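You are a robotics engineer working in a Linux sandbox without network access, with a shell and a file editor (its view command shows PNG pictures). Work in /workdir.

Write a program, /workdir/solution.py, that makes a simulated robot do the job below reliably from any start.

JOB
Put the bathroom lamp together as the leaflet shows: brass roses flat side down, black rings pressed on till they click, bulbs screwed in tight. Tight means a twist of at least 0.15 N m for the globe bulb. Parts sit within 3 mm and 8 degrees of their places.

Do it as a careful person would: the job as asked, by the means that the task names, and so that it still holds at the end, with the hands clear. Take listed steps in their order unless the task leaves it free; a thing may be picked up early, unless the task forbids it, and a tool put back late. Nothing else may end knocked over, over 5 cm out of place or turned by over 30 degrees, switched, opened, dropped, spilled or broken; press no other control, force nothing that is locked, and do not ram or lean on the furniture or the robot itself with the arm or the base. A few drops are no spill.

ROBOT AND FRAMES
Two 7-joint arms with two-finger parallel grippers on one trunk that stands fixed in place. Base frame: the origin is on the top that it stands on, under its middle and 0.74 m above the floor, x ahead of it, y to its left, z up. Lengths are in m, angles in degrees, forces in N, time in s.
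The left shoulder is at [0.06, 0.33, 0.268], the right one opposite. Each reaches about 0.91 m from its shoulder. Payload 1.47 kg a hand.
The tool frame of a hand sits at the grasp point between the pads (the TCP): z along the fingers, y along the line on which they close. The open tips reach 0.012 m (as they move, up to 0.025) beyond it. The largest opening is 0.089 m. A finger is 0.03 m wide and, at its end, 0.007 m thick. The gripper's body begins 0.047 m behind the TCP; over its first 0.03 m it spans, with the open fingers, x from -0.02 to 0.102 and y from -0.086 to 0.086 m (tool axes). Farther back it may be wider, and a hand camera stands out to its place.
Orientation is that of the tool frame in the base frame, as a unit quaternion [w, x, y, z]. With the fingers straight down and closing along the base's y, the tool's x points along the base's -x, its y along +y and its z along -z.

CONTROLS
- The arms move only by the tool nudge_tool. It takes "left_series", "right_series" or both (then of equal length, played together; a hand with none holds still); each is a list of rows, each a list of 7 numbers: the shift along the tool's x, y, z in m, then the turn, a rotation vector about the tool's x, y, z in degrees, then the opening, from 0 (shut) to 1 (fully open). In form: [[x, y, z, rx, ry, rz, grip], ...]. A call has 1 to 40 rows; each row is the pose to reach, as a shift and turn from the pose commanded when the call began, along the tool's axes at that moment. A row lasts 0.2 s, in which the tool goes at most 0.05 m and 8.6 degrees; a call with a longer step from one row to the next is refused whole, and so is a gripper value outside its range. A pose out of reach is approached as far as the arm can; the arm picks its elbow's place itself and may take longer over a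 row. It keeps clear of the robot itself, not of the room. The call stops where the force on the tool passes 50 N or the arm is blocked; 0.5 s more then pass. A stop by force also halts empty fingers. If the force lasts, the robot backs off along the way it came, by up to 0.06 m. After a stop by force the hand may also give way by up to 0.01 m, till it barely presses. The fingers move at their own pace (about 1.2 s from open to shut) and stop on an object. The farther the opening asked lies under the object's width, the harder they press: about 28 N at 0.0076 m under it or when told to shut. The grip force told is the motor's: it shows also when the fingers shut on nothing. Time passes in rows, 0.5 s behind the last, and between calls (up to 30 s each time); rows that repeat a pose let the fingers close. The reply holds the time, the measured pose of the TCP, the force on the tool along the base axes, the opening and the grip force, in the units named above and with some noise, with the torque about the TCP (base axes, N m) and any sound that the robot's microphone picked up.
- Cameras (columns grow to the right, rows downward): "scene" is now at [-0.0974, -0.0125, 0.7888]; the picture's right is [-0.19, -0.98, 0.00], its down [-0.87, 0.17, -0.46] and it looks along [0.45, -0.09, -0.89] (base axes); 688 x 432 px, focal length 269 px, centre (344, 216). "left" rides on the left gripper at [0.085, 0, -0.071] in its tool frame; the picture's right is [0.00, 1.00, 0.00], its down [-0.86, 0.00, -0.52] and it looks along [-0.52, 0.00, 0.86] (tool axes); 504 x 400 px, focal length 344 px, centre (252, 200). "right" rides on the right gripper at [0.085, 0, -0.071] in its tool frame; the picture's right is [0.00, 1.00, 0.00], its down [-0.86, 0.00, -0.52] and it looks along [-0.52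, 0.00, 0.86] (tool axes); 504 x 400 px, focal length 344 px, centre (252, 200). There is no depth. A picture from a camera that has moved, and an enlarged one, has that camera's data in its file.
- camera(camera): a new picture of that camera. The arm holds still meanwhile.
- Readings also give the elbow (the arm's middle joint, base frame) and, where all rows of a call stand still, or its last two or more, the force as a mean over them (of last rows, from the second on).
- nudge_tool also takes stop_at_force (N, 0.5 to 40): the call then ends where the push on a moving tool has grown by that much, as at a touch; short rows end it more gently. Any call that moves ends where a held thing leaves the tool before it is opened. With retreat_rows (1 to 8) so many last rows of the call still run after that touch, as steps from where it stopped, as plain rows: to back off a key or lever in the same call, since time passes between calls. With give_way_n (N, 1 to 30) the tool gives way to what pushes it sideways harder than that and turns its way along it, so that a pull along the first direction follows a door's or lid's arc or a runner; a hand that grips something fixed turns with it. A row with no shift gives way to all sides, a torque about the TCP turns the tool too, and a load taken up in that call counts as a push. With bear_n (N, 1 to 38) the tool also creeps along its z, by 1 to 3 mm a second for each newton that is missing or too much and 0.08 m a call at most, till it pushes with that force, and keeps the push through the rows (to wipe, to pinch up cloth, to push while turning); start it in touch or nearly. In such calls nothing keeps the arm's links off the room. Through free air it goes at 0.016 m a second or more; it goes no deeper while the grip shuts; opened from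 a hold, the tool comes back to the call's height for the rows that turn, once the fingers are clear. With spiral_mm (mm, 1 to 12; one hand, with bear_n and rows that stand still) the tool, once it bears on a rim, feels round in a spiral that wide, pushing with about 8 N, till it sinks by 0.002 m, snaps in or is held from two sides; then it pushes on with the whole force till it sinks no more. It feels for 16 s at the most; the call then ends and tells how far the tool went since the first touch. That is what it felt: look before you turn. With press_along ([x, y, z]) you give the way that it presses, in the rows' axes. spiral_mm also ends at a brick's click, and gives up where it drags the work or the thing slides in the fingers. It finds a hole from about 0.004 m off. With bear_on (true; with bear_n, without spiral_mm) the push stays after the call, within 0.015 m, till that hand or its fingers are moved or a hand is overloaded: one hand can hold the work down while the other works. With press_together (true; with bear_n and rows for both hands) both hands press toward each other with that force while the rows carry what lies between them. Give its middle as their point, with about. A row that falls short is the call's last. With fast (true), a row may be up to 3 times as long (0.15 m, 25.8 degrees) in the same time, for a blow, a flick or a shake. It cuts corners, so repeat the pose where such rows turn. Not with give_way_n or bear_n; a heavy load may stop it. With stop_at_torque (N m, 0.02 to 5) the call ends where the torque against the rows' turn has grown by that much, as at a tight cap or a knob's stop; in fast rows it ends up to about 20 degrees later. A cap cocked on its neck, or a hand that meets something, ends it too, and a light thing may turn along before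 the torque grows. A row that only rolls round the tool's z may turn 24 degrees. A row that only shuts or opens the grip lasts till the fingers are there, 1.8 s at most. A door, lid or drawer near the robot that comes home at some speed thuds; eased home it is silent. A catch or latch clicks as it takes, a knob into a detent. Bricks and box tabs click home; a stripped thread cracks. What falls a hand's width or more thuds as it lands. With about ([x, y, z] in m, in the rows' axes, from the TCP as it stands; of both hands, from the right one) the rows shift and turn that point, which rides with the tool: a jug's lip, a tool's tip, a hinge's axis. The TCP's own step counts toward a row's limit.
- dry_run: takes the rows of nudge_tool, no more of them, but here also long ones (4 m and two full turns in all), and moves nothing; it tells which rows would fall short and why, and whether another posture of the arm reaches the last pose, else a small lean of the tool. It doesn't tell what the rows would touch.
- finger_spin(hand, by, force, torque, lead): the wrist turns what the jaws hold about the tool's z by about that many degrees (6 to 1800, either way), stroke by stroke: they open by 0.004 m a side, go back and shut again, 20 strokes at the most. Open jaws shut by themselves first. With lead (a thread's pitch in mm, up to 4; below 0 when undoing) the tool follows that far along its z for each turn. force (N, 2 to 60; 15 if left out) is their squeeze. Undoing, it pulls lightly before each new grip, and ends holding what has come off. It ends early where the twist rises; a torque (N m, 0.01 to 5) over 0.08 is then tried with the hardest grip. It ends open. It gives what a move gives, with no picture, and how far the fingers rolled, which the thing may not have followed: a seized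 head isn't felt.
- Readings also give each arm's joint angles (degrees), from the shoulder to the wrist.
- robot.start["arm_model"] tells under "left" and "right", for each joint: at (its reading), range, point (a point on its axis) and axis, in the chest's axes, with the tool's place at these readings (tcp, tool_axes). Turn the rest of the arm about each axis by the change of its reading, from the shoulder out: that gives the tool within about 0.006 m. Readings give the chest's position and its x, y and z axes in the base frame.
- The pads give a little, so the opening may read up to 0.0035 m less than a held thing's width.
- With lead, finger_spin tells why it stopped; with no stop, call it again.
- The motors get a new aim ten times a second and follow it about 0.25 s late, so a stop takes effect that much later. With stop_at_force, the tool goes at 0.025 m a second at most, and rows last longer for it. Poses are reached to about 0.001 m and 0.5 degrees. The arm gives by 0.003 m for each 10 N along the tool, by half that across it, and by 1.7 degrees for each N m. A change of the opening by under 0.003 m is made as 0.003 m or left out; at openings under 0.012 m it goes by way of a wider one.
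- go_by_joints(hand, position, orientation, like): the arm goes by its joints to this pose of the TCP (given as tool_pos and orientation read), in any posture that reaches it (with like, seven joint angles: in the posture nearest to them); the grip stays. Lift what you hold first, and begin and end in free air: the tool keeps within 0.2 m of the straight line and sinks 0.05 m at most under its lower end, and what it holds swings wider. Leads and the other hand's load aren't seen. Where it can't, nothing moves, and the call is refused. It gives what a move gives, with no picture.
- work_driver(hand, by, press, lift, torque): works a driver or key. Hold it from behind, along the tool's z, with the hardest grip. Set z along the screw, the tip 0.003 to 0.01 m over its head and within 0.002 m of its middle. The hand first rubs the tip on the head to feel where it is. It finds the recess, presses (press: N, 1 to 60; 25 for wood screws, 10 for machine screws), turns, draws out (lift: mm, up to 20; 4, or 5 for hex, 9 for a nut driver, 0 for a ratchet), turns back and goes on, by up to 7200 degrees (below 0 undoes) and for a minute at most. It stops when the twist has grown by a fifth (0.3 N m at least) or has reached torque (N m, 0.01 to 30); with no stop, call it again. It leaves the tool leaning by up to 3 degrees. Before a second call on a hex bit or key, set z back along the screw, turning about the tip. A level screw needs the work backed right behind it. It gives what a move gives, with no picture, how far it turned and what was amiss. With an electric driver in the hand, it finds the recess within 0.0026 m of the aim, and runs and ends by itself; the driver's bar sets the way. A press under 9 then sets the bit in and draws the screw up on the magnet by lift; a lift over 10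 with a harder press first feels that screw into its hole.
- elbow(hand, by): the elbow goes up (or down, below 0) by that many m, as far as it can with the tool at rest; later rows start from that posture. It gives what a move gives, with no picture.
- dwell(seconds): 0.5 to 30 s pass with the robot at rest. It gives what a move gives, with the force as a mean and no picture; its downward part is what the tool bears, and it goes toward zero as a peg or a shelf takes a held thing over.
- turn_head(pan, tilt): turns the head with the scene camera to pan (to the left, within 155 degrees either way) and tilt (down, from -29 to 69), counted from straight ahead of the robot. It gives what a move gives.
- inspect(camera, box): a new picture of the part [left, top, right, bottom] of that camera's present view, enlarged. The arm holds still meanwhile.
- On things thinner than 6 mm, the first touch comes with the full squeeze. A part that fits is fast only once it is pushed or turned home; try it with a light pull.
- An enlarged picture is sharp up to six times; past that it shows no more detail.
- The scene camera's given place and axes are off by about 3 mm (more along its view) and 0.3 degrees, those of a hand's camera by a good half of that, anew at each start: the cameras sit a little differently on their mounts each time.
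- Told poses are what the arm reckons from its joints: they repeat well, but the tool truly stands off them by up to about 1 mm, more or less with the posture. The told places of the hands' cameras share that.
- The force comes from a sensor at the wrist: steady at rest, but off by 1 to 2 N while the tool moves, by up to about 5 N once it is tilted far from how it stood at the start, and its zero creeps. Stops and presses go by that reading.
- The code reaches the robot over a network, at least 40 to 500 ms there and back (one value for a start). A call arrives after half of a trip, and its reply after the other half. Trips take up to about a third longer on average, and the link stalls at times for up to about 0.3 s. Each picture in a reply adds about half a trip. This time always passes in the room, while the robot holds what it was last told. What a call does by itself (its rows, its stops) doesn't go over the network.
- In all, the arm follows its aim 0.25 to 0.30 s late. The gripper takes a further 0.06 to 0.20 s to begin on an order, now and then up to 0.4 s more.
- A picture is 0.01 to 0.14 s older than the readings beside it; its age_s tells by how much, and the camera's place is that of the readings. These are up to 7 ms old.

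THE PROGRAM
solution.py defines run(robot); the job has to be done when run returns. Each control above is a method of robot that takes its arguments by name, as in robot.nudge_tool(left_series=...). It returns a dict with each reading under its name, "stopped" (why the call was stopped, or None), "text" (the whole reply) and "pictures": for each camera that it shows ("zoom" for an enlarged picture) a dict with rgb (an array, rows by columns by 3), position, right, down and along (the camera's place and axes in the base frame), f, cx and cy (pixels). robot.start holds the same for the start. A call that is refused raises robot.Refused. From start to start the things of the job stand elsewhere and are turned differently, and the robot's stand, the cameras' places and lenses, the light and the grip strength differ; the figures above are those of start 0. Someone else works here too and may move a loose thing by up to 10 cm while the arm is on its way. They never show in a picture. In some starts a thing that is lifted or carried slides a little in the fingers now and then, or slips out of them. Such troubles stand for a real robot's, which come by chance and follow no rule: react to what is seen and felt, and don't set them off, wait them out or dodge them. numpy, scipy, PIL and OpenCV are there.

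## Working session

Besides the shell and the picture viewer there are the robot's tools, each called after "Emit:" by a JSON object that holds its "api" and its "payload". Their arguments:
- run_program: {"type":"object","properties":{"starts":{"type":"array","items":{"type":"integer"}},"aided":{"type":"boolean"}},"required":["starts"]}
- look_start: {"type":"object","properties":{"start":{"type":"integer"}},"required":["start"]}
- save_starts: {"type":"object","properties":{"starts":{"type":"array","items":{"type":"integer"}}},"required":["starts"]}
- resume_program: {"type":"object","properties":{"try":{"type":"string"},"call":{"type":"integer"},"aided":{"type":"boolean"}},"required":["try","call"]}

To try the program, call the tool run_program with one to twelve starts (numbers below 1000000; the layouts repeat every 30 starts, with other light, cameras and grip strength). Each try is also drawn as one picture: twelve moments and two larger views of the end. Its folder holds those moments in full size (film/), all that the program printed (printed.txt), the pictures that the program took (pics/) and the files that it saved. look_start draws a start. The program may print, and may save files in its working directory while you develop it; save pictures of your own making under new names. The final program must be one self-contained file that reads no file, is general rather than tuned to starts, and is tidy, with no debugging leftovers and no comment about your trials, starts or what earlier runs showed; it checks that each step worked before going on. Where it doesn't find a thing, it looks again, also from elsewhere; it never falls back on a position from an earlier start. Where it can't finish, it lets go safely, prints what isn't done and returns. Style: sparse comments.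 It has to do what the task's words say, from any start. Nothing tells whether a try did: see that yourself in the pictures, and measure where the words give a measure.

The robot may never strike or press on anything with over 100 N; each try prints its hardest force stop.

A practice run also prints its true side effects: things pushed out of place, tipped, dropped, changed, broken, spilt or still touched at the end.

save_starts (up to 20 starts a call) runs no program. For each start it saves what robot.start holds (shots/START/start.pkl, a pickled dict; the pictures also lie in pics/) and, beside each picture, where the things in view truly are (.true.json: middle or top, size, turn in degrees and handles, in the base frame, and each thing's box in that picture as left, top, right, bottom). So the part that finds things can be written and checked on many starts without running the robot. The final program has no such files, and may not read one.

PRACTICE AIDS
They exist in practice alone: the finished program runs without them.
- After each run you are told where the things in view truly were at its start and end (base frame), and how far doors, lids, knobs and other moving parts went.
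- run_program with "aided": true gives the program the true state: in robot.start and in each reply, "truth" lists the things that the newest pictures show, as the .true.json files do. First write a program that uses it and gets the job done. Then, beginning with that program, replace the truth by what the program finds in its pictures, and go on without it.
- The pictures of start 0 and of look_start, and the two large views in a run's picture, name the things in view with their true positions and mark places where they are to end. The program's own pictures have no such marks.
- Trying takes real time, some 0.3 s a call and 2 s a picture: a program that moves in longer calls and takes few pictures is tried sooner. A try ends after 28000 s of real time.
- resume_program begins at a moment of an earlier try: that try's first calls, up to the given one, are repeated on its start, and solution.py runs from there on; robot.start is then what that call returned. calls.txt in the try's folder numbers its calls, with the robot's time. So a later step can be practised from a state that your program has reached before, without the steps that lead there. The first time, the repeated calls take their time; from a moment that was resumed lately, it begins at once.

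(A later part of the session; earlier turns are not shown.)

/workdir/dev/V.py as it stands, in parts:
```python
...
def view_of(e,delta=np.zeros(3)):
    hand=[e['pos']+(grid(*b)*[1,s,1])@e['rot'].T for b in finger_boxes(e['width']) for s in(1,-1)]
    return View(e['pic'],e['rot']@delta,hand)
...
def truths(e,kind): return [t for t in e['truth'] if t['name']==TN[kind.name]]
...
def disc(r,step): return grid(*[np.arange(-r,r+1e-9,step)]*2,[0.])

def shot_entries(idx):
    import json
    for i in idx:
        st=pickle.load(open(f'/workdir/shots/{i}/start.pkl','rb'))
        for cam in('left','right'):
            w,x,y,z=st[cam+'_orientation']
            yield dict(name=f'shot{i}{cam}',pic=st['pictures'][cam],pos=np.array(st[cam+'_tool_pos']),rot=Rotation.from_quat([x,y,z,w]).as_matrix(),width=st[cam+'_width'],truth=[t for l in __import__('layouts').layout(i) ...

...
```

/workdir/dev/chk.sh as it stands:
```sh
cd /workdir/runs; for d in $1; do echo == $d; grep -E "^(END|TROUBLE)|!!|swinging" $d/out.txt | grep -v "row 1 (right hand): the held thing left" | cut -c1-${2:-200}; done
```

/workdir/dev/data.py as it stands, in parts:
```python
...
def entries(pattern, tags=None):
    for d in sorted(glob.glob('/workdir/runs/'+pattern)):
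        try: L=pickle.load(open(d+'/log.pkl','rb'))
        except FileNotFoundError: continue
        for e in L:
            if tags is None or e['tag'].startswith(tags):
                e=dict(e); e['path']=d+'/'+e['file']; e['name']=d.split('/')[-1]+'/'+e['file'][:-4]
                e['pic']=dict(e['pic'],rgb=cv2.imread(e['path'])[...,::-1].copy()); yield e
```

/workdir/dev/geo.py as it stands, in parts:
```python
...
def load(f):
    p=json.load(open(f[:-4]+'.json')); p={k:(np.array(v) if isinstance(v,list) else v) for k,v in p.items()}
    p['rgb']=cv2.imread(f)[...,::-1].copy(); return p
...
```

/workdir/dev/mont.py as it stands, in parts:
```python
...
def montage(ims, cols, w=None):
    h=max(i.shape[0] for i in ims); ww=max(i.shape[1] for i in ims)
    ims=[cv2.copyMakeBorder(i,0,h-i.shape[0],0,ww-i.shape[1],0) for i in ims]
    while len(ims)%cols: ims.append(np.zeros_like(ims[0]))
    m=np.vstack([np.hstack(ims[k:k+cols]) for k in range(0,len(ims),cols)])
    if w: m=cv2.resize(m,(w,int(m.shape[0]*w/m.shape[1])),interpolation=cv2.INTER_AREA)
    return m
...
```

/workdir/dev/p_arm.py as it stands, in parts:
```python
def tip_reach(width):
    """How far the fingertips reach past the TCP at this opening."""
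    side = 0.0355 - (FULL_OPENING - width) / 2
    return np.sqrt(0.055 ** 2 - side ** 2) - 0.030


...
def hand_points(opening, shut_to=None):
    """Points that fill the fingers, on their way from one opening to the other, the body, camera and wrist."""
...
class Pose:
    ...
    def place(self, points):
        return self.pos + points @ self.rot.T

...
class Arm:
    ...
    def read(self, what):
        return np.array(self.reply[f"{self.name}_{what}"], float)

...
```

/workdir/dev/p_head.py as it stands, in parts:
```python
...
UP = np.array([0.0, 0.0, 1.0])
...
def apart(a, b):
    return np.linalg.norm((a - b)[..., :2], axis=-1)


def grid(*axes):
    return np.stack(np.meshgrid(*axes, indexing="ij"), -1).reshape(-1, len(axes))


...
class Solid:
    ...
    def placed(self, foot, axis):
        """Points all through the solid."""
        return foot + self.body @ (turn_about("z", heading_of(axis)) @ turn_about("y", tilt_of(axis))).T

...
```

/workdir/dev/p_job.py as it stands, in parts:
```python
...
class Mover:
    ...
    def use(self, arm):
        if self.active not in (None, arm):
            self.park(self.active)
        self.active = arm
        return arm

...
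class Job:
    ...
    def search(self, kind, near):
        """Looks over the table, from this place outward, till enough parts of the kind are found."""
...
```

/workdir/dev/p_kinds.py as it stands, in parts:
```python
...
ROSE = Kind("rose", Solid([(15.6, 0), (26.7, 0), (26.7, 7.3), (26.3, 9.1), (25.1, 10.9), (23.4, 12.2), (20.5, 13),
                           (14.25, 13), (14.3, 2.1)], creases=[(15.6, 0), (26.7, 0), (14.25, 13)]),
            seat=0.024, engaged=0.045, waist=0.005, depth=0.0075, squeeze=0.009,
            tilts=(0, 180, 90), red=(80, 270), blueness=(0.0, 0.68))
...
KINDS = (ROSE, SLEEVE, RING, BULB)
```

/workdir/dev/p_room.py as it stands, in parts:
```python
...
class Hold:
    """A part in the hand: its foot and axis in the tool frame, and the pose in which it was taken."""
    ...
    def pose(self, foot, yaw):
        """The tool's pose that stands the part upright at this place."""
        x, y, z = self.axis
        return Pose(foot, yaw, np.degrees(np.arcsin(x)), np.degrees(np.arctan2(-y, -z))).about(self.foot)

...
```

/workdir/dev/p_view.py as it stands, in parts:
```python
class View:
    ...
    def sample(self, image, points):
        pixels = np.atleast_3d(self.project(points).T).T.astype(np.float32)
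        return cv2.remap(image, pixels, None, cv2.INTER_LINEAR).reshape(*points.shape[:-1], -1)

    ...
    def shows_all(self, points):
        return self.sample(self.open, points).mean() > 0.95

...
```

Emit:
{"api": "run_program", "payload": {"starts": [0,1,2,4,5,7], "aided": true}}

```text
start 0: the program ran to its end; ended at 837 s after 330 calls; force stops 1, the hardest at 50 N; side effects: none; picture: runs/024_start0/film.png
truly, at the start (base frame, m): lamp bar middle [0.268, -0.031, 0.035], turned 86.0 degrees; lamp rose middle [0.187, 0.274, 0.012], turned -89.0 degrees; fluted sleeve middle [0.185, 0.359, 0.018], turned -89.0 degrees; lamp rose middle [0.275, 0.276, 0.012], turned -89.0 degrees; fluted sleeve middle [0.273, 0.361, 0.018], turned -89.0 degrees; lamp rose middle [0.363, 0.278, 0.012], turned -89.0 degrees; fluted sleeve middle [0.361, 0.363, 0.018], turned -89.0 degrees; locking ring middle [0.187, -0.321, 0.01], turned -86.0 degrees; globe bulb middle [0.193, -0.406, 0.045], turned -86.0 degrees; locking ring middle [0.275, -0.315, 0.01], turned -86.0 degrees; globe bulb middle [0.281, -0.4, 0.045], turned -86.0 degrees; locking ring middle [0.362, -0.309, 0.01], turned -86.0 degrees; globe bulb middle [0.368, -0.394, 0.045], turned -86.0 degrees; bathroom lamp leaflet middle [0.492, -0.012, 0.133], turned -89.0 degrees; blue bulb tray middle [0.278, -0.36, 0.011], turned -86.0 degrees; blue sleeve tray middle [0.274, 0.316, 0.006], turned -89.0 degrees
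truly, at the end (base frame, m): lamp bar middle [0.268, -0.03, 0.035], turned 86.0 degrees; lamp rose middle [0.276, 0.079, 0.031], turned -79.0 degrees; fluted sleeve middle [0.276, 0.08, 0.05], turned -120.0 degrees; lamp rose middle [0.269, -0.03, 0.031], turned -65.0 degrees; fluted sleeve middle [0.269, -0.03, 0.05], turned -82.0 degrees; lamp rose middle [0.261, -0.141, 0.031], turned -69.0 degrees; fluted sleeve middle [0.261, -0.14, 0.05], turned -150.0 degrees; locking ring middle [0.261, -0.14, 0.069], turned -74.0 degrees; globe bulb middle [0.261, -0.14, 0.091], turned -32.0 degrees; locking ring middle [0.268, -0.03, 0.069], turned 88.0 degrees; globe bulb middle [0.268, -0.03, 0.091], turned -32.0 degrees; locking ring middle [0.276, 0.08, 0.069], turned -58.0 degrees; globe bulb middle [0.276, 0.08, 0.091], turned -31.0 degrees; blue bulb tray middle [0.278, -0.36, 0.011], turned -86.0 degrees; blue sleeve tray middle [0.274, 0.316, 0.006], turned -89.0 degrees

start 1: the program ran to its end; ended at 730 s after 304 calls; force stops 0; side effects: none; picture: runs/024_start1/film.png
truly, at the start (base frame, m): lamp bar middle [0.331, 0.043, 0.035], turned 84.0 degrees; lamp rose middle [0.267, 0.316, 0.012], turned -80.0 degrees; fluted sleeve middle [0.253, 0.4, 0.018], turned -80.0 degrees; lamp rose middle [0.354, 0.331, 0.012], turned -80.0 degrees; fluted sleeve middle [0.34, 0.415, 0.018], turned -80.0 degrees; lamp rose middle [0.441, 0.345, 0.012], turned -80.0 degrees; fluted sleeve middle [0.426, 0.429, 0.018], turned -80.0 degrees; locking ring middle [0.237, -0.254, 0.01], turned -98.0 degrees; globe bulb middle [0.225, -0.338, 0.045], turned -98.0 degrees; locking ring middle [0.324, -0.266, 0.01], turned -98.0 degrees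; globe bulb middle [0.313, -0.35, 0.045], turned -98.0 degrees; locking ring middle [0.411, -0.278, 0.01], turned -98.0 degrees; globe bulb middle [0.4, -0.362, 0.045], turned -98.0 degrees; bathroom lamp leaflet middle [0.567, 0.03, 0.133], turned -90.0 degrees; blue sleeve tray middle [0.347, 0.37, 0.006], turned -80.0 degrees; blue bulb tray middle [0.318, -0.311, 0.011], turned -98.0 degrees
truly, at the end (base frame, m): lamp bar middle [0.33, 0.044, 0.035], turned 84.0 degrees; lamp rose middle [0.342, 0.153, 0.031], turned -109.0 degrees; fluted sleeve middle [0.342, 0.153, 0.05], turned -73.0 degrees; lamp rose middle [0.33, 0.043, 0.031], turned -128.0 degrees; fluted sleeve middle [0.33, 0.043, 0.05], turned -74.0 degrees; lamp rose middle [0.319, -0.066, 0.031], turned -150.0 degrees; fluted sleeve middle [0.319, -0.066, 0.05], turned -132.0 degrees; locking ring middle [0.319, -0.066, 0.069], turned -96.0 degrees; globe bulb middle [0.319, -0.066, 0.091], turned -27.0 degrees; locking ring middle [0.33, 0.044, 0.069], turned -97.0 degrees; globe bulb middle [0.33, 0.044, 0.091], turned -38.0 degrees; locking ring middle [0.341, 0.153, 0.069], turned -38.0 degrees; globe bulb middle [0.341, 0.153, 0.091], turned -30.0 degrees; blue sleeve tray middle [0.347, 0.37, 0.006], turned -80.0 degrees; blue bulb tray middle [0.318, -0.311, 0.011], turned -98.0 degrees

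start 2: the program crashed; ended at 53 s after 46 calls; force stops 0; side effects: none; picture: runs/024_start2/film.png
truly, at the start (base frame, m): lamp bar middle [0.326, 0.092, 0.035], turned -81.0 degrees; lamp rose middle [0.263, 0.387, 0.012], turned -94.0 degrees; fluted sleeve middle [0.269, 0.472, 0.018], turned -94.0 degrees; lamp rose middle [0.351, 0.381, 0.012], turned -94.0 degrees; fluted sleeve middle [0.357, 0.466, 0.018], turned -94.0 degrees; lamp rose middle [0.438, 0.375, 0.012], turned -94.0 degrees; fluted sleeve middle [0.444, 0.46, 0.018], turned -94.0 degrees; locking ring middle [0.237, -0.215, 0.01], turned -88.0 degrees; globe bulb middle [0.241, -0.3, 0.045], turned -88.0 degrees; locking ring middle [0.325, -0.211, 0.01], turned -88.0 degrees; globe bulb middle [0.329, -0.296, 0.045], turned -88.0 degrees; locking ring middle [0.413, -0.208, 0.01], turned -88.0 degrees; globe bulb middle [0.417, -0.293, 0.045], turned -88.0 degrees; bathroom lamp leaflet middle [0.552, 0.078, 0.133], turned -88.0 degrees; blue sleeve tray middle [0.353, 0.421, 0.006], turned -94.0 degrees; blue bulb tray middle [0.327, -0.256, 0.011], turned -88.0 degrees
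truly, at the end (base frame, m): lamp bar middle [0.326, 0.092, 0.035], turned -81.0 degrees; lamp rose middle [0.263, 0.387, 0.012], turned -94.0 degrees; fluted sleeve middle [0.269, 0.472, 0.018], turned -94.0 degrees; lamp rose middle [0.351, 0.381, 0.012], turned -94.0 degrees; fluted sleeve middle [0.357, 0.466, 0.018], turned -94.0 degrees; lamp rose middle [0.438, 0.375, 0.012], turned -94.0 degrees; fluted sleeve middle [0.444, 0.46, 0.018], turned -94.0 degrees; locking ring middle [0.237, -0.215, 0.01], turned -88.0 degrees; globe bulb middle [0.241, -0.3, 0.045], turned -88.0 degrees; locking ring middle [0.325, -0.211, 0.01], turned -88.0 degrees; globe bulb middle [0.329, -0.296, 0.045], turned -88.0 degrees; locking ring middle [0.413, -0.208, 0.01], turned -88.0 degrees; globe bulb middle [0.417, -0.293, 0.045], turned -88.0 degrees; bathroom lamp leaflet middle [0.552, 0.078, 0.133], turned -88.0 degrees; blue sleeve tray middle [0.353, 0.421, 0.006], turned -94.0 degrees; blue bulb tray middle [0.327, -0.256, 0.011], turned -88.0 degrees
Traceback (most recent call last):
  File "solution.py", line 1424, in run
    job.assemble()
    ~~~~~~~~~~~~^^
  File "solution.py", line 1411, in assemble
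    self.survey()
    ~~~~~~~~~~~^^
  File "solution.py", line 1049, in survey
    if not all(map(self.enough, kinds)) and (shot := self.mover.look_down_on(tray.centre)):
                                                     ~~~~~~~~~~~~~~~~~~~~~~~^^^^^^^^^^^^^
  File "solution.py", line 1004, in look_down_on
    arm = self.by_distance(place)[0]
          ~~~~~~~~~~~~~~~~^^^^^^^
  File "solution.py", line 929, in by_distance
    return sorted(self.arms, key=lambda arm: apart(arm.shoulder, place))
  File "solution.py", line 929, in <lambda>
    return sorted(self.arms, key=lambda arm: apart(arm.shoulder, place))
                                             ~~~~~^^^^^^^^^^^^^^^^^^^^^
  File "solution.py", line 53, in apart
    return np.linalg.norm((a - b)[..., :2], axis=-1)
                           ~~^~~
ValueError: operands could not be broadcast together with shapes (3,) (2,)

start 4: the program crashed; ended at 71 s after 48 calls; force stops 0; side effects: none; picture: runs/024_start4/film.png
truly, at the start (base frame, m): lamp bar middle [0.292, -0.083, 0.035], turned -111.0 degrees; lamp rose middle [0.199, 0.21, 0.012], turned -88.0 degrees; fluted sleeve middle [0.196, 0.295, 0.018], turned -88.0 degrees; lamp rose middle [0.287, 0.214, 0.012], turned -88.0 degrees; fluted sleeve middle [0.283, 0.298, 0.018], turned -88.0 degrees; lamp rose middle [0.375, 0.217, 0.012], turned -88.0 degrees; fluted sleeve middle [0.371, 0.302, 0.018], turned -88.0 degrees; locking ring middle [0.219, -0.366, 0.01], turned -91.0 degrees; globe bulb middle [0.217, -0.451, 0.045], turned -91.0 degrees; locking ring middle [0.307, -0.368, 0.01], turned -91.0 degrees; globe bulb middle [0.305, -0.453, 0.045], turned -91.0 degrees; locking ring middle [0.395, -0.37, 0.01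], turned -91.0 degrees; globe bulb middle [0.393, -0.455, 0.045], turned -91.0 degrees; bathroom lamp leaflet middle [0.506, -0.072, 0.133], turned -90.0 degrees; blue bulb tray middle [0.306, -0.413, 0.011], turned -91.0 degrees; blue sleeve tray middle [0.285, 0.253, 0.006], turned -88.0 degrees
truly, at the end (base frame, m): lamp bar middle [0.292, -0.083, 0.035], turned -111.0 degrees; lamp rose middle [0.199, 0.21, 0.012], turned -88.0 degrees; fluted sleeve middle [0.196, 0.295, 0.018], turned -88.0 degrees; lamp rose middle [0.287, 0.214, 0.012], turned -88.0 degrees; fluted sleeve middle [0.283, 0.298, 0.018], turned -88.0 degrees; lamp rose middle [0.375, 0.217, 0.012], turned -88.0 degrees; fluted sleeve middle [0.371, 0.302, 0.018], turned -88.0 degrees; locking ring middle [0.219, -0.366, 0.01], turned -91.0 degrees; globe bulb middle [0.217, -0.451, 0.045], turned -91.0 degrees; locking ring middle [0.307, -0.368, 0.01], turned -91.0 degrees; globe bulb middle [0.305, -0.453, 0.045], turned -91.0 degrees; locking ring middle [0.395, -0.37, 0.01], turned -91.0 degrees; globe bulb middle [0.393, -0.455, 0.045], turned -91.0 degrees; bathroom lamp leaflet middle [0.506, -0.072, 0.133], turned -90.0 degrees; blue bulb tray middle [0.306, -0.413, 0.011], turned -91.0 degrees; blue sleeve tray middle [0.285, 0.253, 0.006], turned -88.0 degrees
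Traceback (most recent call last):
  File "solution.py", line 1424, in run
    job.assemble()
    ~~~~~~~~~~~~^^
  File "solution.py", line 1411, in assemble
    self.survey()
    ~~~~~~~~~~~^^
  File "solution.py", line 1049, in survey
    if not all(map(self.enough, kinds)) and (shot := self.mover.look_down_on(tray.centre)):
                                                     ~~~~~~~~~~~~~~~~~~~~~~~^^^^^^^^^^^^^
  File "solution.py", line 1004, in look_down_on
    arm = self.by_distance(place)[0]
          ~~~~~~~~~~~~~~~~^^^^^^^
  File "solution.py", line 929, in by_distance
    return sorted(self.arms, key=lambda arm: apart(arm.shoulder, place))
  File "solution.py", line 929, in <lambda>
    return sorted(self.arms, key=lambda arm: apart(arm.shoulder, place))
                                             ~~~~~^^^^^^^^^^^^^^^^^^^^^
  File "solution.py", line 53, in apart
    return np.linalg.norm((a - b)[..., :2], axis=-1)
                           ~~^~~
ValueError: operands could not be broadcast together with shapes (3,) (2,)

start 5: the program ran to its end; ended at 828 s after 362 calls; force stops 0; side effects: none; picture: runs/024_start5/film.png
truly, at the start (base frame, m): lamp bar middle [0.259, 0.006, 0.035], turned 46.0 degrees; lamp rose middle [0.215, 0.271, 0.012], turned -83.0 degrees; fluted sleeve middle [0.204, 0.355, 0.018], turned -83.0 degrees; lamp rose middle [0.302, 0.282, 0.012], turned -83.0 degrees; fluted sleeve middle [0.291, 0.366, 0.018], turned -83.0 degrees; lamp rose middle [0.389, 0.293, 0.012], turned -83.0 degrees; fluted sleeve middle [0.379, 0.377, 0.018], turned -83.0 degrees; locking ring middle [0.192, -0.314, 0.01], turned -91.0 degrees; globe bulb middle [0.191, -0.399, 0.045], turned -91.0 degrees; locking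 ring middle [0.28, -0.315, 0.01], turned -91.0 degrees; globe bulb middle [0.279, -0.4, 0.045], turned -91.0 degrees; locking ring middle [0.368, -0.315, 0.01], turned -91.0 degrees; globe bulb middle [0.367, -0.4, 0.045], turned -91.0 degrees; bathroom lamp leaflet middle [0.517, -0.02, 0.133], turned -90.0 degrees; blue sleeve tray middle [0.297, 0.321, 0.006], turned -83.0 degrees; blue bulb tray middle [0.28, -0.36, 0.011], turned -91.0 degrees
truly, at the end (base frame, m): lamp bar middle [0.259, 0.006, 0.035], turned 46.0 degrees; lamp rose middle [0.336, 0.085, 0.031], turned -123.0 degrees; fluted sleeve middle [0.335, 0.085, 0.05], turned -114.0 degrees; lamp rose middle [0.259, 0.006, 0.031], turned -140.0 degrees; fluted sleeve middle [0.259, 0.007, 0.05], turned -92.0 degrees; lamp rose middle [0.183, -0.073, 0.031], turned -107.0 degrees; fluted sleeve middle [0.183, -0.072, 0.05], turned -125.0 degrees; locking ring middle [0.183, -0.073, 0.069], turned -44.0 degrees; globe bulb middle [0.183, -0.073, 0.091], turned 13.0 degrees; locking ring middle [0.259, 0.006, 0.069], turned -85.0 degrees; globe bulb middle [0.259, 0.006, 0.091], turned -21.0 degrees; locking ring middle [0.336, 0.085, 0.069], turned -57.0 degrees; globe bulb middle [0.336, 0.085, 0.091], turned -32.0 degrees; blue bulb tray middle [0.28, -0.36, 0.011], turned -91.0 degrees; blue sleeve tray middle [0.297, 0.321, 0.006], turned -83.0 degrees

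start 7: the program ran to its end; ended at 652 s after 301 calls; force stops 0; side effects: none; picture: runs/024_start7/film.png
truly, at the start (base frame, m): lamp bar middle [0.379, 0.093, 0.035], turned 57.0 degrees; lamp rose middle [0.291, 0.389, 0.012], turned -93.0 degrees; fluted sleeve middle [0.296, 0.474, 0.018], turned -93.0 degrees; lamp rose middle [0.378, 0.384, 0.012], turned -93.0 degrees; fluted sleeve middle [0.383, 0.469, 0.018], turned -93.0 degrees; lamp rose middle [0.466, 0.379, 0.012], turned -93.0 degrees; fluted sleeve middle [0.471, 0.464, 0.018], turned -93.0 degrees; locking ring middle [0.302, -0.2, 0.01], turned -94.0 degrees; globe bulb middle [0.296, -0.284, 0.045], turned -94.0 degrees; locking ring middle [0.39, -0.206, 0.01], turned -94.0 degrees; globe bulb middle [0.383, -0.291, 0.045], turned -94.0 degrees; locking ring middle [0.477, -0.212, 0.01], turned -94.0 degrees; globe bulb middle [0.471, -0.297, 0.045], turned -94.0 degrees; blue bulb tray middle [0.386, -0.251, 0.011], turned -94.0 degrees; blue sleeve tray middle [0.381, 0.424, 0.006], turned -93.0 degrees; bathroom lamp leaflet middle [0.617, 0.08, 0.133], turned -90.0 degrees
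truly, at the end (base frame, m): lamp bar middle [0.379, 0.093, 0.035], turned 56.0 degrees; lamp rose middle [0.379, 0.092, 0.031], turned -115.0 degrees; fluted sleeve middle [0.379, 0.092, 0.05], turned -102.0 degrees; lamp rose middle [0.441, 0.184, 0.031], turned -107.0 degrees; fluted sleeve middle [0.44, 0.185, 0.05], turned -88.0 degrees; lamp rose middle [0.318, 0.002, 0.031], turned 148.0 degrees; fluted sleeve middle [0.318, 0.001, 0.05], turned -117.0 degrees; locking ring middle [0.318, 0.001, 0.069], turned -90.0 degrees; globe bulb middle [0.318, 0.001, 0.091], turned -62.0 degrees; locking ring middle [0.379, 0.093, 0.069], turned -82.0 degrees; globe bulb middle [0.379, 0.093, 0.091], turned -17.0 degrees; locking ring middle [0.44, 0.185, 0.069], turned -60.0 degrees; globe bulb middle [0.44, 0.185, 0.091], turned -35.0 degrees; blue sleeve tray middle [0.381, 0.424, 0.006], turned -93.0 degrees; blue bulb tray middle [0.386, -0.251, 0.011], turned -94.0 degrees
```

```bash
cd /workdir/dev; sed -i 's|    return np.linalg.norm((a - b)\[..., :2\], axis=-1)|    return np.linalg.norm(a[..., :2] - b[..., :2], axis=-1)|' p_head.py; sh chk.sh '024_*' 330; cd ../runs; grep -h scan 024_start2/out.txt 024_start4/out.txt | cut -c1-330
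```

```text
== 024_start0
  !! [24.4, -14.4, 16.6, 150.3, 5.6, 43.7, -14.0] ['head pan, tilt: [-11.2, 62.4]', 'stopped in row 9 (left hand): the held thing left the tool; the commanded pose is now the measured one']
TROUBLE the left arm was stopped on its way t 87.8 [0.3238, 0.103, 0.1226]
  !! [64.4, 31.7, 10.0, 103.4, -23.1, 60.7, -34.9] ['head pan, tilt: [-11.2, 62.4]', 'stops so far: 1, the hardest at 50 N', 'stopped in row 17 (left hand): the force on the tool passed its limit at 50 N (the readings are from after the stop); the commanded pose is now the measured one']
TROUBLE the fingers missed a ring t 357.1 [0.2742, -0.3159, 0.0299]
END [] 836.4
== 024_start1
END [] 729.8
== 024_start2
== 024_start4
== 024_start5
  !! [10.7, -24.2, 12.5, 158.7, 6.8, 44.9, 27.0] ['head pan, tilt: [-0.9, 64.5]', 'stopped in row 7 (left hand): the held thing left the tool; the commanded pose is now the measured one']
TROUBLE the left arm was stopped on its way t 88.6 [0.3411, 0.214, 0.123]
TROUBLE a rose lies where the fingers can't get at it t 126.9 [0.3568, 0.239, 0.1241]
END [] 828.3
== 024_start7
END [] 652.4
scan rose 0.91@0.349,0.381 0.89@0.261,0.387 0.88@0.436,0.375 | sleeve 0.84@0.267,0.472 0.82@0.443,0.459 0.79@0.355,0.465 | ring  | bulb 
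scan rose 0.91@0.349,0.381 0.89@0.261,0.387 0.88@0.436,0.375 | sleeve 0.84@0.267,0.472 0.82@0.443,0.459 0.79@0.355,0.465 | ring 0.86@0.413,-0.207 0.85@0.324,-0.211 0.82@0.236,-0.215 | bulb 
scan rose 0.91@0.349,0.381 0.89@0.261,0.387 0.88@0.436,0.375 | sleeve 0.84@0.267,0.472 0.82@0.443,0.459 0.79@0.355,0.465 | ring 0.82@0.238,-0.215 0.80@0.325,-0.211 0.79@0.413,-0.208 | bulb 0.53@0.417,-0.293
scan rose 0.96@0.287,0.214 0.95@0.375,0.217 0.94@0.200,0.211 | sleeve 0.94@0.284,0.298 0.94@0.372,0.302 0.88@0.197,0.295 | ring  | bulb 
scan rose 0.96@0.287,0.214 0.95@0.375,0.217 0.94@0.200,0.211 | sleeve 0.94@0.284,0.298 0.94@0.372,0.302 0.88@0.197,0.295 | ring 0.87@0.395,-0.369 0.84@0.307,-0.367 0.79@0.220,-0.365 | bulb 0.84@0.393,-0.453 0.73@0.218,-0.449 0.71@0.306,-0.451
scan rose 0.89@0.199,0.211 0.85@0.374,0.217 | sleeve 0.94@0.284,0.298 0.94@0.372,0.302 0.88@0.197,0.295 0.80@0.289,0.208 0.47@0.262,-0.162 | ring 0.87@0.395,-0.369 0.84@0.307,-0.367 0.79@0.220,-0.365 | bulb 0.84@0.393,-0.453 0.73@0.218,-0.449 0.71@0.306,-0.451
```

```bash
cd /workdir/runs; grep -n -A32 "TROUBLE the left" 024_start0/out.txt | cut -c1-250; echo; grep -n -A36 "TROUBLE the left" 024_start5/out.txt | cut -c1-250
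```

```text
28:TROUBLE the left arm was stopped on its way t 87.8 [0.3238, 0.103, 0.1226]
29- stance left cost 0.0864 angles [104.0, 20.0, 0.0] turn 139 wrist 0.3489 open 0.0888 via 0 z 0.3542 t 89.1
30-  [d010 look_down_on]
31-scan rose 0.92@0.275,0.276 0.86@0.188,0.273 0.72@0.335,0.109 | sleeve 0.81@0.185,0.358 0.79@0.273,0.360 0.76@0.361,0.363 | ring 0.86@0.361,-0.311 0.83@0.273,-0.317 0.80@0.186,-0.323 | bulb 0.92@0.368,-0.395 0.92@0.280,-0.402 0.70@0.192,-0.408
32- stance left cost 6.0368 angles [176.0, 15.0, -0.0] turn 215 wrist 0.2325 open 0.0694 via 0 z 0.1163 t 93.2
33-  [d011 aim_at]
34-  tipped 0.8158 19.6423 [0.0005, -0.0007, -0.0004]
35-  examine [0.65, 0.57] [0.3318, 0.1104, 0.0126] [0.3361, -0.0072, 0.9418] ERR [2.0, 0.4, -1.2] tilt 20/35
36- stance left cost 3.1783 angles [-4.0, 15.0, 1.0] turn 35 wrist 0.3324 open 0.0694 via 0 z 0.1214 t 102.5
37-  [d012 aim_at]
38-  tipped 0.8205 35.4367 [-0.0132, 0.0015, 0.0026]
39-  examine [0.34, 0.38] [0.3284, 0.1102, 0.0156] [0.5791, -0.0284, 0.8148] ERR [0.1, 0.0, 0.9] tilt 35/35
40- stance left cost 3.889 angles [6.0, 15.0, -5.0] turn 45 wrist 0.3426 open 0.0694 via 0 z 0.1236 t 111.5
41-  [d013 aim_at]
42-  tipped 0.8085 35.3116 [-0.013, 0.0003, 0.0022]
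43-  examine [0.39, 0.4] [0.3286, 0.1103, 0.0152] [0.5773, -0.0289, 0.816] ERR [0.3, 0.1, 0.5] tilt 35/35
44-  gripped 0.0528 27.4 [0.3, -0.7, 0.7]
45- stance left cost 0.8869 angles [58.0, -20.0, -0.0] turn 125 wrist 0.4975 open 0.0444 via 0 z 0.1187 t 125.4
46-  [d014 carry_to]
47-  hold 0.7741 [-0.0001, 0.001, -0.0001] free 0.8106 [0.0009, 0.0011, -0.0008] 1.1413 ERR [-0.2, 0.9, 0.4] tilt 0/1
48-  socket 0.7193 [0.002, 0.005, 0.0] ERR [0.3, 0.8]
49-  !! [64.4, 31.7, 10.0, 103.4, -23.1, 60.7, -34.9] ['head pan, tilt: [-11.2, 62.4]', 'stops so far: 1, the hardest at 50 N', 'stopped in row 17 (left hand): the force on the tool passed its limit at 50 N (the readings are from after the stop); the
50-  push 0 0.0088 [0.0001, -0.0009, -0.0452] [0.4, 1.6, 1.4] False
51-  inserted 0.0089 [-1.0, -0.3, 18.0]
52-  [d015 look_at]
53-  on socket 0.8197 [-0.0002, -0.0018, 0.0011] 0.0 ERR [-0.5, -0.7, 0.6] tilt 0/0
54-ROSE [0.2686, -0.0304, 0.024] t 143.8
55- stance left cost 2.9039 angles [51.0, 0.0, -0.0] turn 65 wrist 0.1461 open 0.0694 via 0 z 0.118 t 145.5
56-  [d016 aim_at]
57-  tipped 0.8617 0.9326 [0.0003, 0.0008, -0.0016]
58-  examine [0.86, 0.74] [0.2747, 0.2758, 0.005] [0.0, 0.0, 1.0] ERR [-0.3, -0.2, -0.5] tilt 0/0
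59-  gripped 0.0536 23.3 [1.0, -0.6, 1.4]
60- stance left cost 0.0623 angles [75.0, -0.0, -0.0] turn 135 wrist 0.3414 open 0.0444 via 0 z 0.123 t 159.6

28:TROUBLE the left arm was stopped on its way t 88.6 [0.3411, 0.214, 0.123]
29- stance left cost 0.1882 angles [123.0, 20.0, 0.0] turn 138 wrist 0.3318 open 0.0888 via 0 z 0.3542 t 89.7
30-  [d010 look_down_on]
31-scan rose 0.96@0.302,0.282 0.92@0.215,0.270 | sleeve 0.96@0.356,0.241 0.87@0.379,0.377 0.86@0.291,0.365 0.83@0.204,0.354 | ring 0.86@0.369,-0.316 0.83@0.282,-0.315 0.81@0.194,-0.314 | bulb 0.93@0.369,-0.401 0.92@0.281,-0.400 0.71@0.193,-0.400
32- stance left cost 0.0248 angles [122.0, 20.0, 0.0] turn 140 wrist 0.3697 open 0.0888 via 0 z 0.3542 t 94.5
33-  [d011 look_down_on]
34-scan rose 0.92@0.356,0.241 0.91@0.302,0.282 0.88@0.215,0.270 | sleeve 0.85@0.378,0.377 0.84@0.291,0.365 0.82@0.204,0.354 | ring 0.86@0.369,-0.316 0.83@0.282,-0.315 0.81@0.194,-0.314 | bulb 0.93@0.369,-0.401 0.92@0.281,-0.400 0.71@0.193,-0.400
35- stance left cost 3.0607 angles [178.0, 0.0, 0.0] turn 195 wrist 0.2331 open 0.0694 via 0 z 0.118 t 101.0
36-  [d012 aim_at]
37-  tipped 0.8875 11.9943 [0.0031, -0.0024, 0.0063]
38-  examine [0.68, 0.65] [0.3571, 0.238, 0.0113] [-0.0242, 0.2064, 0.9782] ERR [-0.1, -0.7, 0.6] tilt 12/12
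39- stance left cost 3.9209 angles [98.0, 15.0, -0.0] turn 116 wrist 0.216 open 0.0694 via 0 z 0.1255 t 110.1
40-  [d013 aim_at]
41-  tipped 0.8732 11.7303 [0.0005, -0.0033, 0.0055]
42-  examine [0.78, 0.68] [0.3563, 0.2412, 0.005] [0.0, 0.0, 1.0] ERR [-0.7, 1.2, -5.5] tilt 0/12
43- stance left cost 3.1016 angles [178.0, 0.0, 0.0] turn 195 wrist 0.2334 open 0.0694 via 0 z 0.118 t 116.0
44-  [d014 aim_at]
45-  tipped 0.8699 11.9397 [0.0044, -0.0036, -0.0068]
46-  examine [0.69, 0.69] [0.357, 0.238, 0.0112] [-0.0311, 0.2045, 0.9784] ERR [-0.2, -0.7, 0.6] tilt 12/12
47- stance left cost 3.9097 angles [98.0, 0.0, 0.0] turn 115 wrist 0.2342 open 0.0694 via 0 z 0.1241 t 121.6
48-TROUBLE a rose lies where the fingers can't get at it t 126.9 [0.3568, 0.239, 0.1241]
49- stance left cost 0.1346 angles [128.0, 20.0, 0.0] turn 138 wrist 0.334 open 0.0888 via 0 z 0.3542 t 128.1
50-  [d015 look_down_on]
51-scan rose 0.96@0.302,0.282 0.93@0.215,0.270 | sleeve 0.94@0.357,0.243 0.89@0.379,0.376 0.88@0.291,0.365 0.82@0.204,0.354 | ring 0.86@0.369,-0.316 0.83@0.282,-0.315 0.81@0.194,-0.314 | bulb 0.93@0.369,-0.401 0.92@0.281,-0.400 0.71@0.193,-0.400
52- stance left cost 0.2089 angles [152.0, 20.0, 0.0] turn 174 wrist 0.343 open 0.0888 via 0 z 0.3542 t 131.5
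53-  [d016 look_down_on]
54-scan rose 0.91@0.356,0.242 0.91@0.302,0.282 0.90@0.215,0.270 | sleeve 0.85@0.291,0.366 0.84@0.379,0.377 0.84@0.204,0.354 | ring 0.86@0.369,-0.316 0.83@0.282,-0.315 0.81@0.194,-0.314 | bulb 0.93@0.369,-0.401 0.92@0.281,-0.400 0.71@0.193,-0.400
55- stance left cost 3.2299 angles [178.0, 0.0, 0.0] turn 195 wrist 0.2331 open 0.0694 via 0 z 0.118 t 138.1
56-  [d017 aim_at]
57-  tipped 0.8764 12.2748 [0.0034, -0.0024, 0.0066]
58-  examine [0.66, 0.63] [0.3575, 0.2379, 0.0116] [-0.0329, 0.21, 0.9771] ERR [0.2, -0.7, 1.0] tilt 12/12
59- stance left cost 3.7616 angles [98.0, 15.0, 0.0] turn 116 wrist 0.2143 open 0.0694 via 0 z 0.1254 t 146.7
60-  [d018 aim_at]
61-  tipped 0.8726 11.8233 [0.0003, -0.0035, 0.0057]
62-  examine [0.76, 0.66] [0.3565, 0.2379, 0.0107] [-0.0259, 0.2033, 0.9788] ERR [-0.7, -0.8, 0.1] tilt 12/12
63-  gripped 0.0525 27.0 [-0.6, 0.6, 0.4]
64- stance left cost 0.1441 angles [102.0, 3.0, 0.0] turn 175 wrist 0.3424 open 0.0444 via 0 z 0.1234 t 162.3
```

```bash
cd /workdir/runs; cat ../dev/mont.py | head -20; python3 -c "
import cv2,glob,numpy as np
f=['024_start2/d001_survey.png','024_start2/d002_survey.png','024_start4/d002_survey.png']
cv2.imwrite('../dev/o.png',np.hstack([cv2.imread(x) for x in f]))"
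```

```text
import sys, cv2, numpy as np
def montage(ims, cols, w=None):
    h=max(i.shape[0] for i in ims); ww=max(i.shape[1] for i in ims)
    ims=[cv2.copyMakeBorder(i,0,h-i.shape[0],0,ww-i.shape[1],0) for i in ims]
    while len(ims)%cols: ims.append(np.zeros_like(ims[0]))
    m=np.vstack([np.hstack(ims[k:k+cols]) for k in range(0,len(ims),cols)])
    if w: m=cv2.resize(m,(w,int(m.shape[0]*w/m.shape[1])),interpolation=cv2.INTER_AREA)
    return m
if __name__=='__main__':
    cv2.imwrite(sys.argv[1],montage([cv2.imread(f) for f in sys.argv[3:]],int(sys.argv[2])))
```

View /workdir/dev/o.png

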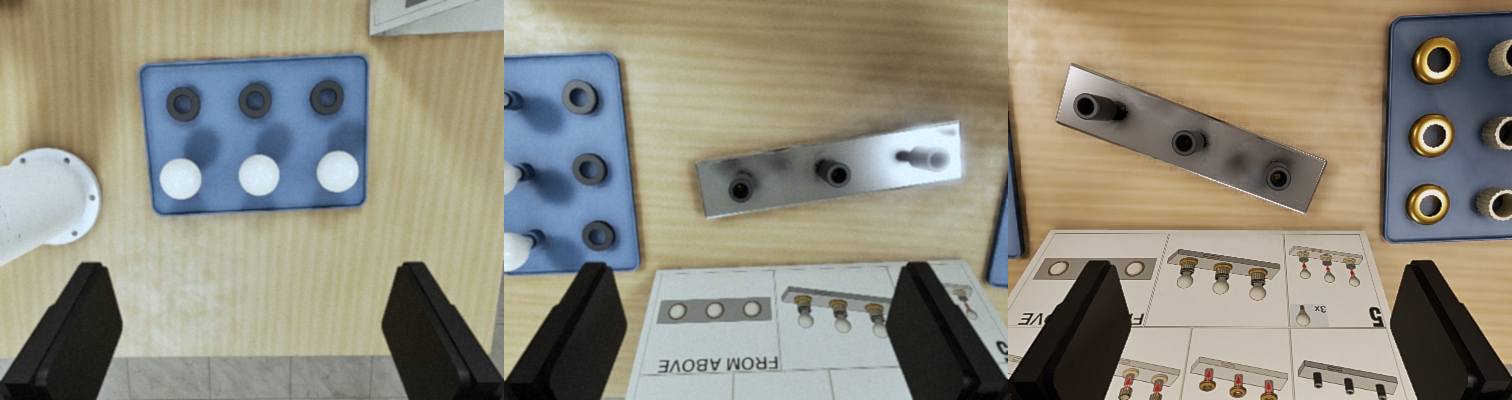

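```bash
cd /workdir/dev; ls ../shots | tr '\n' ' '; cat data.py; cat layouts.py | head -30; cat > t12.py <<'EOF'
from V import *
import pickle,glob,sys,os
def entries():
    for i in sorted(int(x) for x in os.listdir('../shots')): yield from shot_entries([i])
    for d in sorted(glob.glob('../runs/02[2-9]_*')):
        for e in pickle.load(open(d+'/log.pkl','rb'))[:3]:
            e['pic']=dict(e['pic'],rgb=cv2.imread(d+'/'+e['file'])[...,::-1].copy()); e['name']=d[8:]+e['arm']; yield e
rows=[]
for e in entries():
    v=view_of(e)
    table=grid(np.arange(0.0,0.45,0.005),np.arange(-0.62,0.62,0.005),[0.])
    keep=np.ones(len(table),bool)
    for t in e['truth']:
        if 'tray' in t['name'] or 'bar' in t['name']: keep&=apart(table,np.array(t['centre']))>0.18
    table=table[keep]; table=table[v.sample(v.open,table[:30000])[:,0]>0]
    if len(table)<300: continue
    wood=np.median(v.sample(v.rgb,table),0); wb=np.nanmedian(v.sample(v.blueness,table))
    r=dict(name=e['name'],wood=wood,wb=wb)
    for k in KINDS:
        c=[]
        for t in truths(e,k):
            foot=np.array(t['centre'])-k.height/2*UP; P=k.solid.placed(foot,UP)
            if v.shows_all(P): c.append([np.nanmedian(v.sample(v.blueness,P)),np.median(v.sample(v.rgb,P)[:,0])])
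        if c: r[k.name]=np.mean(c,0)
    for t in e['truth']:
        if 'tray' in t['name']:
            P=np.array(t['centre'])*[1,1,0]+disc(.08,.005)+.005*UP; b=v.sample(v.blueness,P)[v.sample(v.open,P)>0]
            if len(b)>200: r['tray']=np.array([np.nanmedian(b),np.median(v.sample(v.rgb,P)[v.sample(v.open,P)[:,0]>0][:,0])])
    rows.append(r)
pr=lambda x:np.percentile(x,[0,5,50,95,100]).round(2)
print(len(rows),'wood b',pr([r['wb'] for r in rows]),'red',pr([r['wood'][0] for r in rows]))
for k in ('rose','sleeve','ring','bulb','tray'):
    R=[r for r in rows if k in r]
    print(k,len(R),'b',pr([r[k][0] for r in R]),'b/wood',pr([r[k][0]/r['wb'] for r in R]),'red',pr([r[k][1] for r in R]),'red/wood',pr([r[k][1]/r['wood'][0] for r in R]))
import matplotlib; matplotlib.use('Agg'); import matplotlib.pyplot as plt
f,a=plt.subplots(1,2,figsize=(11,4.5))
for k in ('rose','sleeve','ring','bulb','tray'):
    R=[r for r in rows if k in r]; a[0].plot([r['wb'] for r in R],[r[k][0] for r in R],'.',label=k); a[1].plot([r['wood'][0] for r in R],[r[k][1] for r in R],'.')
a[0].legend(); a[0].grid(); plt.tight_layout(); plt.savefig('o.png',dpi=90)
EOF
timeout 500 python3 t12.py
```

```text
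0 1 10 11 12 13 14 15 16 17 18 19 2 20 21 22 23 24 25 26 27 28 29 3 30 31 32 33 34 35 36 37 38 39 4 5 6 7 8 9 import pickle, glob, cv2, numpy as np
TN={'rose':'lamp rose','sleeve':'fluted sleeve','ring':'locking ring','bulb':'globe bulb'}
def entries(pattern, tags=None):
    for d in sorted(glob.glob('/workdir/runs/'+pattern)):
        try: L=pickle.load(open(d+'/log.pkl','rb'))
        except FileNotFoundError: continue
        for e in L:
            if tags is None or e['tag'].startswith(tags):
                e=dict(e); e['path']=d+'/'+e['file']; e['name']=d.split('/')[-1]+'/'+e['file'][:-4]
                e['pic']=dict(e['pic'],rgb=cv2.imread(e['path'])[...,::-1].copy()); yield e
import json, numpy as np
def layout(i):
    out={}
    for cam in ('scene','left','right'):
        for t in json.load(open(f'/workdir/shots/{i}/pics/000_{cam}.true.json'))['things']:
            l=out.setdefault(t['name'],[])
            if not any(x['centre']==t['centre'] for x in l): l.append(t)
    return out
if __name__=='__main__':
  for i in range(30):
    d=layout(i); s=f'{i:2d} '
    for n in ('lamp rose','fluted sleeve','locking ring','globe bulb'):
        c=min((np.array(t['centre'][:2]) for t in d[n]),key=lambda c:c[0])
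        sg=np.sign(c[1])
        own=np.hypot(c[0]-.06,c[1]-.33*sg); oth=np.hypot(c[0]-.06,c[1]+.33*sg)
        s+=f"| {n[-6:]} {c[0]:.3f} {c[1]:+.3f} {own:.3f}{'*' if own<0.17 else ' '}{oth:.3f} "
    b=d['lamp bar'][0]; u=np.array([np.cos(np.radians(b['yaw'])),np.sin(np.radians(b['yaw']))])
    S=[np.array(b['centre'][:2])+k*.11*u for k in(-1,1)]
    lf=d['bathroom lamp leaflet'][0]['centre'][0]-0.0965
    print(s,'| sock xmin %.3f gap %.3f'%(min(c[0] for c in S), lf-max(c[0] for c in S)), 'ymax %.2f'%max(abs(c[1]) for c in S))
72 wood b [0.54 0.58 0.69 0.84 0.9 ] red [142.   158.05 194.   235.6  250.  ]
rose 30 b [0.31 0.39 0.49 0.55 0.57] b/wood [0.41 0.53 0.68 0.78 0.81] red [129.75 133.93 169.92 193.5  209.  ] red/wood [0.65 0.69 0.85 1.01 1.03]
sleeve 21 b [0.7  0.73 0.84 0.91 0.94] b/wood [1.03 1.13 1.19 1.28 1.29] red [ 95.   123.33 168.   216.33 231.33] red/wood [0.48 0.65 0.81 1.04 1.09]
ring 32 b [0.86 0.89 0.96 1.1  1.19] b/wood [1.16 1.2  1.42 1.65 1.71] red [ 35.    48.95  78.42  96.92 105.  ] red/wood [0.18 0.25 0.36 0.48 0.56]
bulb 19 b [0.89 0.91 0.96 1.01 1.12] b/wood [1.07 1.14 1.42 1.62 1.73] red [195.  198.6 244.  255.  255. ] red/wood [1.   1.02 1.15 1.22 1.27]
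tray 59 b [1.1  1.16 1.28 1.4  1.67] b/wood [1.41 1.56 1.83 2.27 2.43] red [ 70.   85.6 128.  158.1 164. ] red/wood [0.36 0.44 0.61 0.78 0.85]Traceback (most recent call last):
  File "/workdir/dev/t12.py", line 35, in <module>
    import matplotlib; matplotlib.use('Agg'); import matplotlib.pyplot as plt
    ^^^^^^^^^^^^^^^^^
ModuleNotFoundError: No module named 'matplotlib'
```

```bash
cd /workdir/dev; cat > t13.py <<'EOF'
from V import *
L=list(entries('024_start0'))
e=L[14]; print(e['hold'],e['pos'])
k,f,a=e['hold']; f=f+[0.0009,0.0011,-0.0008]
h=Hold(ROSE,f,a,None)
p=h.pose(np.array([0.261,-0.14,0.024+0.0088]),58.)
hand=p.place(hand_points(2*ROSE.radius+.014,2*ROSE.radius)); print(p.pos,p.angles,hand[hand[:,2].argmin()],tip_reach(.0534))
print([t for t in e['truth'] if 'bar' in t['name']])
cv2.imwrite('o.png',montage([x['pic']['rgb'][...,::-1] for x in (L[14],L[15],list(entries('024_start5'))[10])],3))
EOF
python3 t13.py; grep -n "" ../runs/024_start0/calls.txt | sed -n 70,84p | cut -c1-200
```

```text
('rose', array([1.70254182e-03, 1.33150183e-19, 1.92411921e-02]), array([-3.40508364e-01,  1.63415470e-17, -9.40241487e-01])) [ 0.285  -0.1028  0.1184]
[ 0.25990201 -0.14383294  0.05102536] [ 5.80000000e+01 -1.99078493e+01 -9.95809786e-16] [ 0.27879892 -0.16397659  0.02502457] 0.02203998462720757
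[{'name': 'lamp bar', 'centre': [0.268, -0.031, 0.035], 'size': [0.33, 0.076, 0.07], 'yaw': 86.0, 'tilt': 0, 'foot_top_z': [0.0, 0.07]}]
70:70 142.1 s nudge_tool
71:71 143.8 s nudge_tool
72:72 144.0 s camera
73:73 145.5 s nudge_tool
74:74 146.4 s dry_run
75:75 150.0 s nudge_tool
76:76 150.4 s camera
77:77 152.4 s nudge_tool
78:78 154.2 s nudge_tool
79:79 155.9 s nudge_tool
80:80 157.1 s nudge_tool
81:81 158.4 s nudge_tool
82:82 159.6 s elbow
83:83 160.0 s dry_run
84:84 162.8 s nudge_tool
```

View /workdir/dev/o.png

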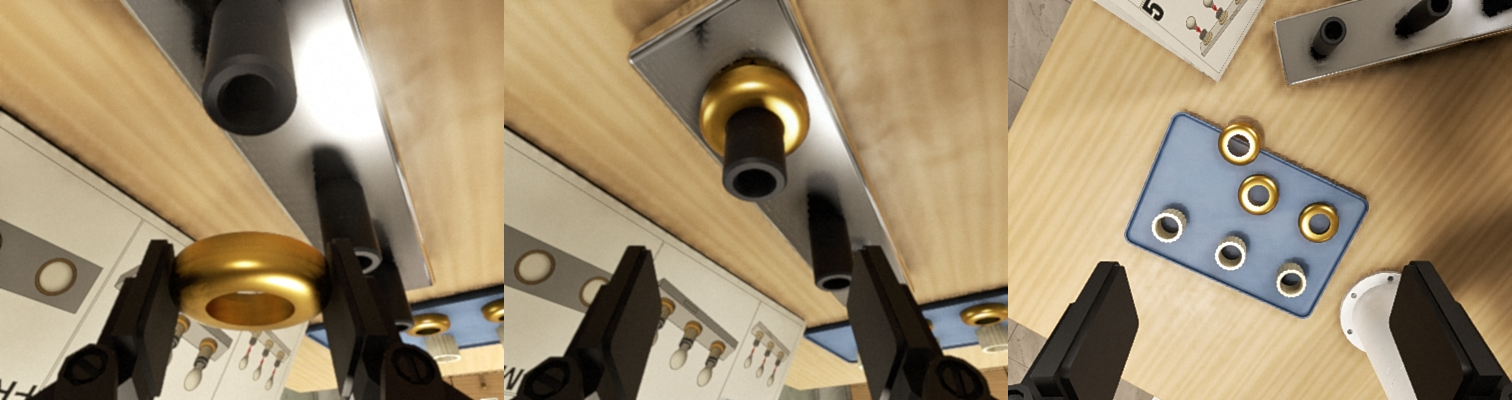

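```bash
cd /workdir/runs; python3 - <<'EOF'
import glob,re,numpy as np
R=[]
for f in glob.glob('024_*/out.txt'):
    L=open(f).read().split('\n')
    for a,b in zip(L,L[1:]):
        if a.startswith('  tipped') and 'tilt' in b:
            t=a.split(); s=max(eval(re.search(r'\[.*?\]',b).group()))
            R.append((float(t[1])-s,float(t[2]),int(b.split('/')[-1])))
R=np.array(R); F=R[R[:,2]==0]
print(len(F),np.percentile(F[:,0],[0,50,90,100]).round(3),np.percentile(F[:,1],[50,90,100]).round(1)); print(F[F[:,1]>3].round(2)); print(R[R[:,2]>0].round(2))
EOF
grep -A12 "missed a ring" 024_start0/out.txt | cut -c1-200
```

```text
37 [-0.012  0.006  0.042  0.06 ] [0.8 1.5 3.3]
[[0.03 3.29 0.  ]]
[[ 0.21 11.99 12.  ]
 [ 0.09 11.73 12.  ]
 [ 0.18 11.94 12.  ]
 [ 0.22 12.27 12.  ]
 [ 0.11 11.82 12.  ]
 [ 0.17 19.64 35.  ]
 [ 0.44 35.44 35.  ]
 [ 0.41 35.31 35.  ]]
TROUBLE the fingers missed a ring t 357.1 [0.2742, -0.3159, 0.0299]
 stance right cost 0.1435 angles [-131.0, 20.0, 0.0] turn 122 wrist 0.3252 open 0.0888 via 0 z 0.3542 t 359.3
  [d036 look_down_on]
scan rose  | sleeve  | ring 0.83@0.186,-0.323 0.70@0.237,-0.357 | bulb 0.95@0.280,-0.401 0.94@0.192,-0.407 0.94@0.368,-0.395
 stance right cost 10.2252 angles [-264.0, 45.0, 0.0] turn 257 wrist 0.1565 open 0.056 via 1 z 0.1238 t 363.7
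  [d037 aim_at]
  tipped 0.8245 1.5284 [-0.0005, 0.0009, 0.0098]
  examine [0.83, 0.49] [0.2379, -0.3577, 0.005] [0.0, 0.0, 1.0] ERR [0.9, -0.7, 0.2] tilt 0/0
  gripped 0.0404 27.3 [2.7, -0.6, 0.1]
 stance right cost 0.4556 angles [-90.0, 45.0, -0.0] turn 144 wrist 0.1704 open 0.032 via 0 z 0.37 t 385.7
  [d038 carry_to]
  hold 0.7352 [-0.0003, -0.0001, 0.0003] free 0.8263 [-0.0002, -0.0002, -0.0009] 0.0 ERR [-0.2, -0.0, 1.2] tilt 20/20
  socket 0.7346 [-0.001, -0.0009, 0.0] ERR [-0.6, -0.6]
```

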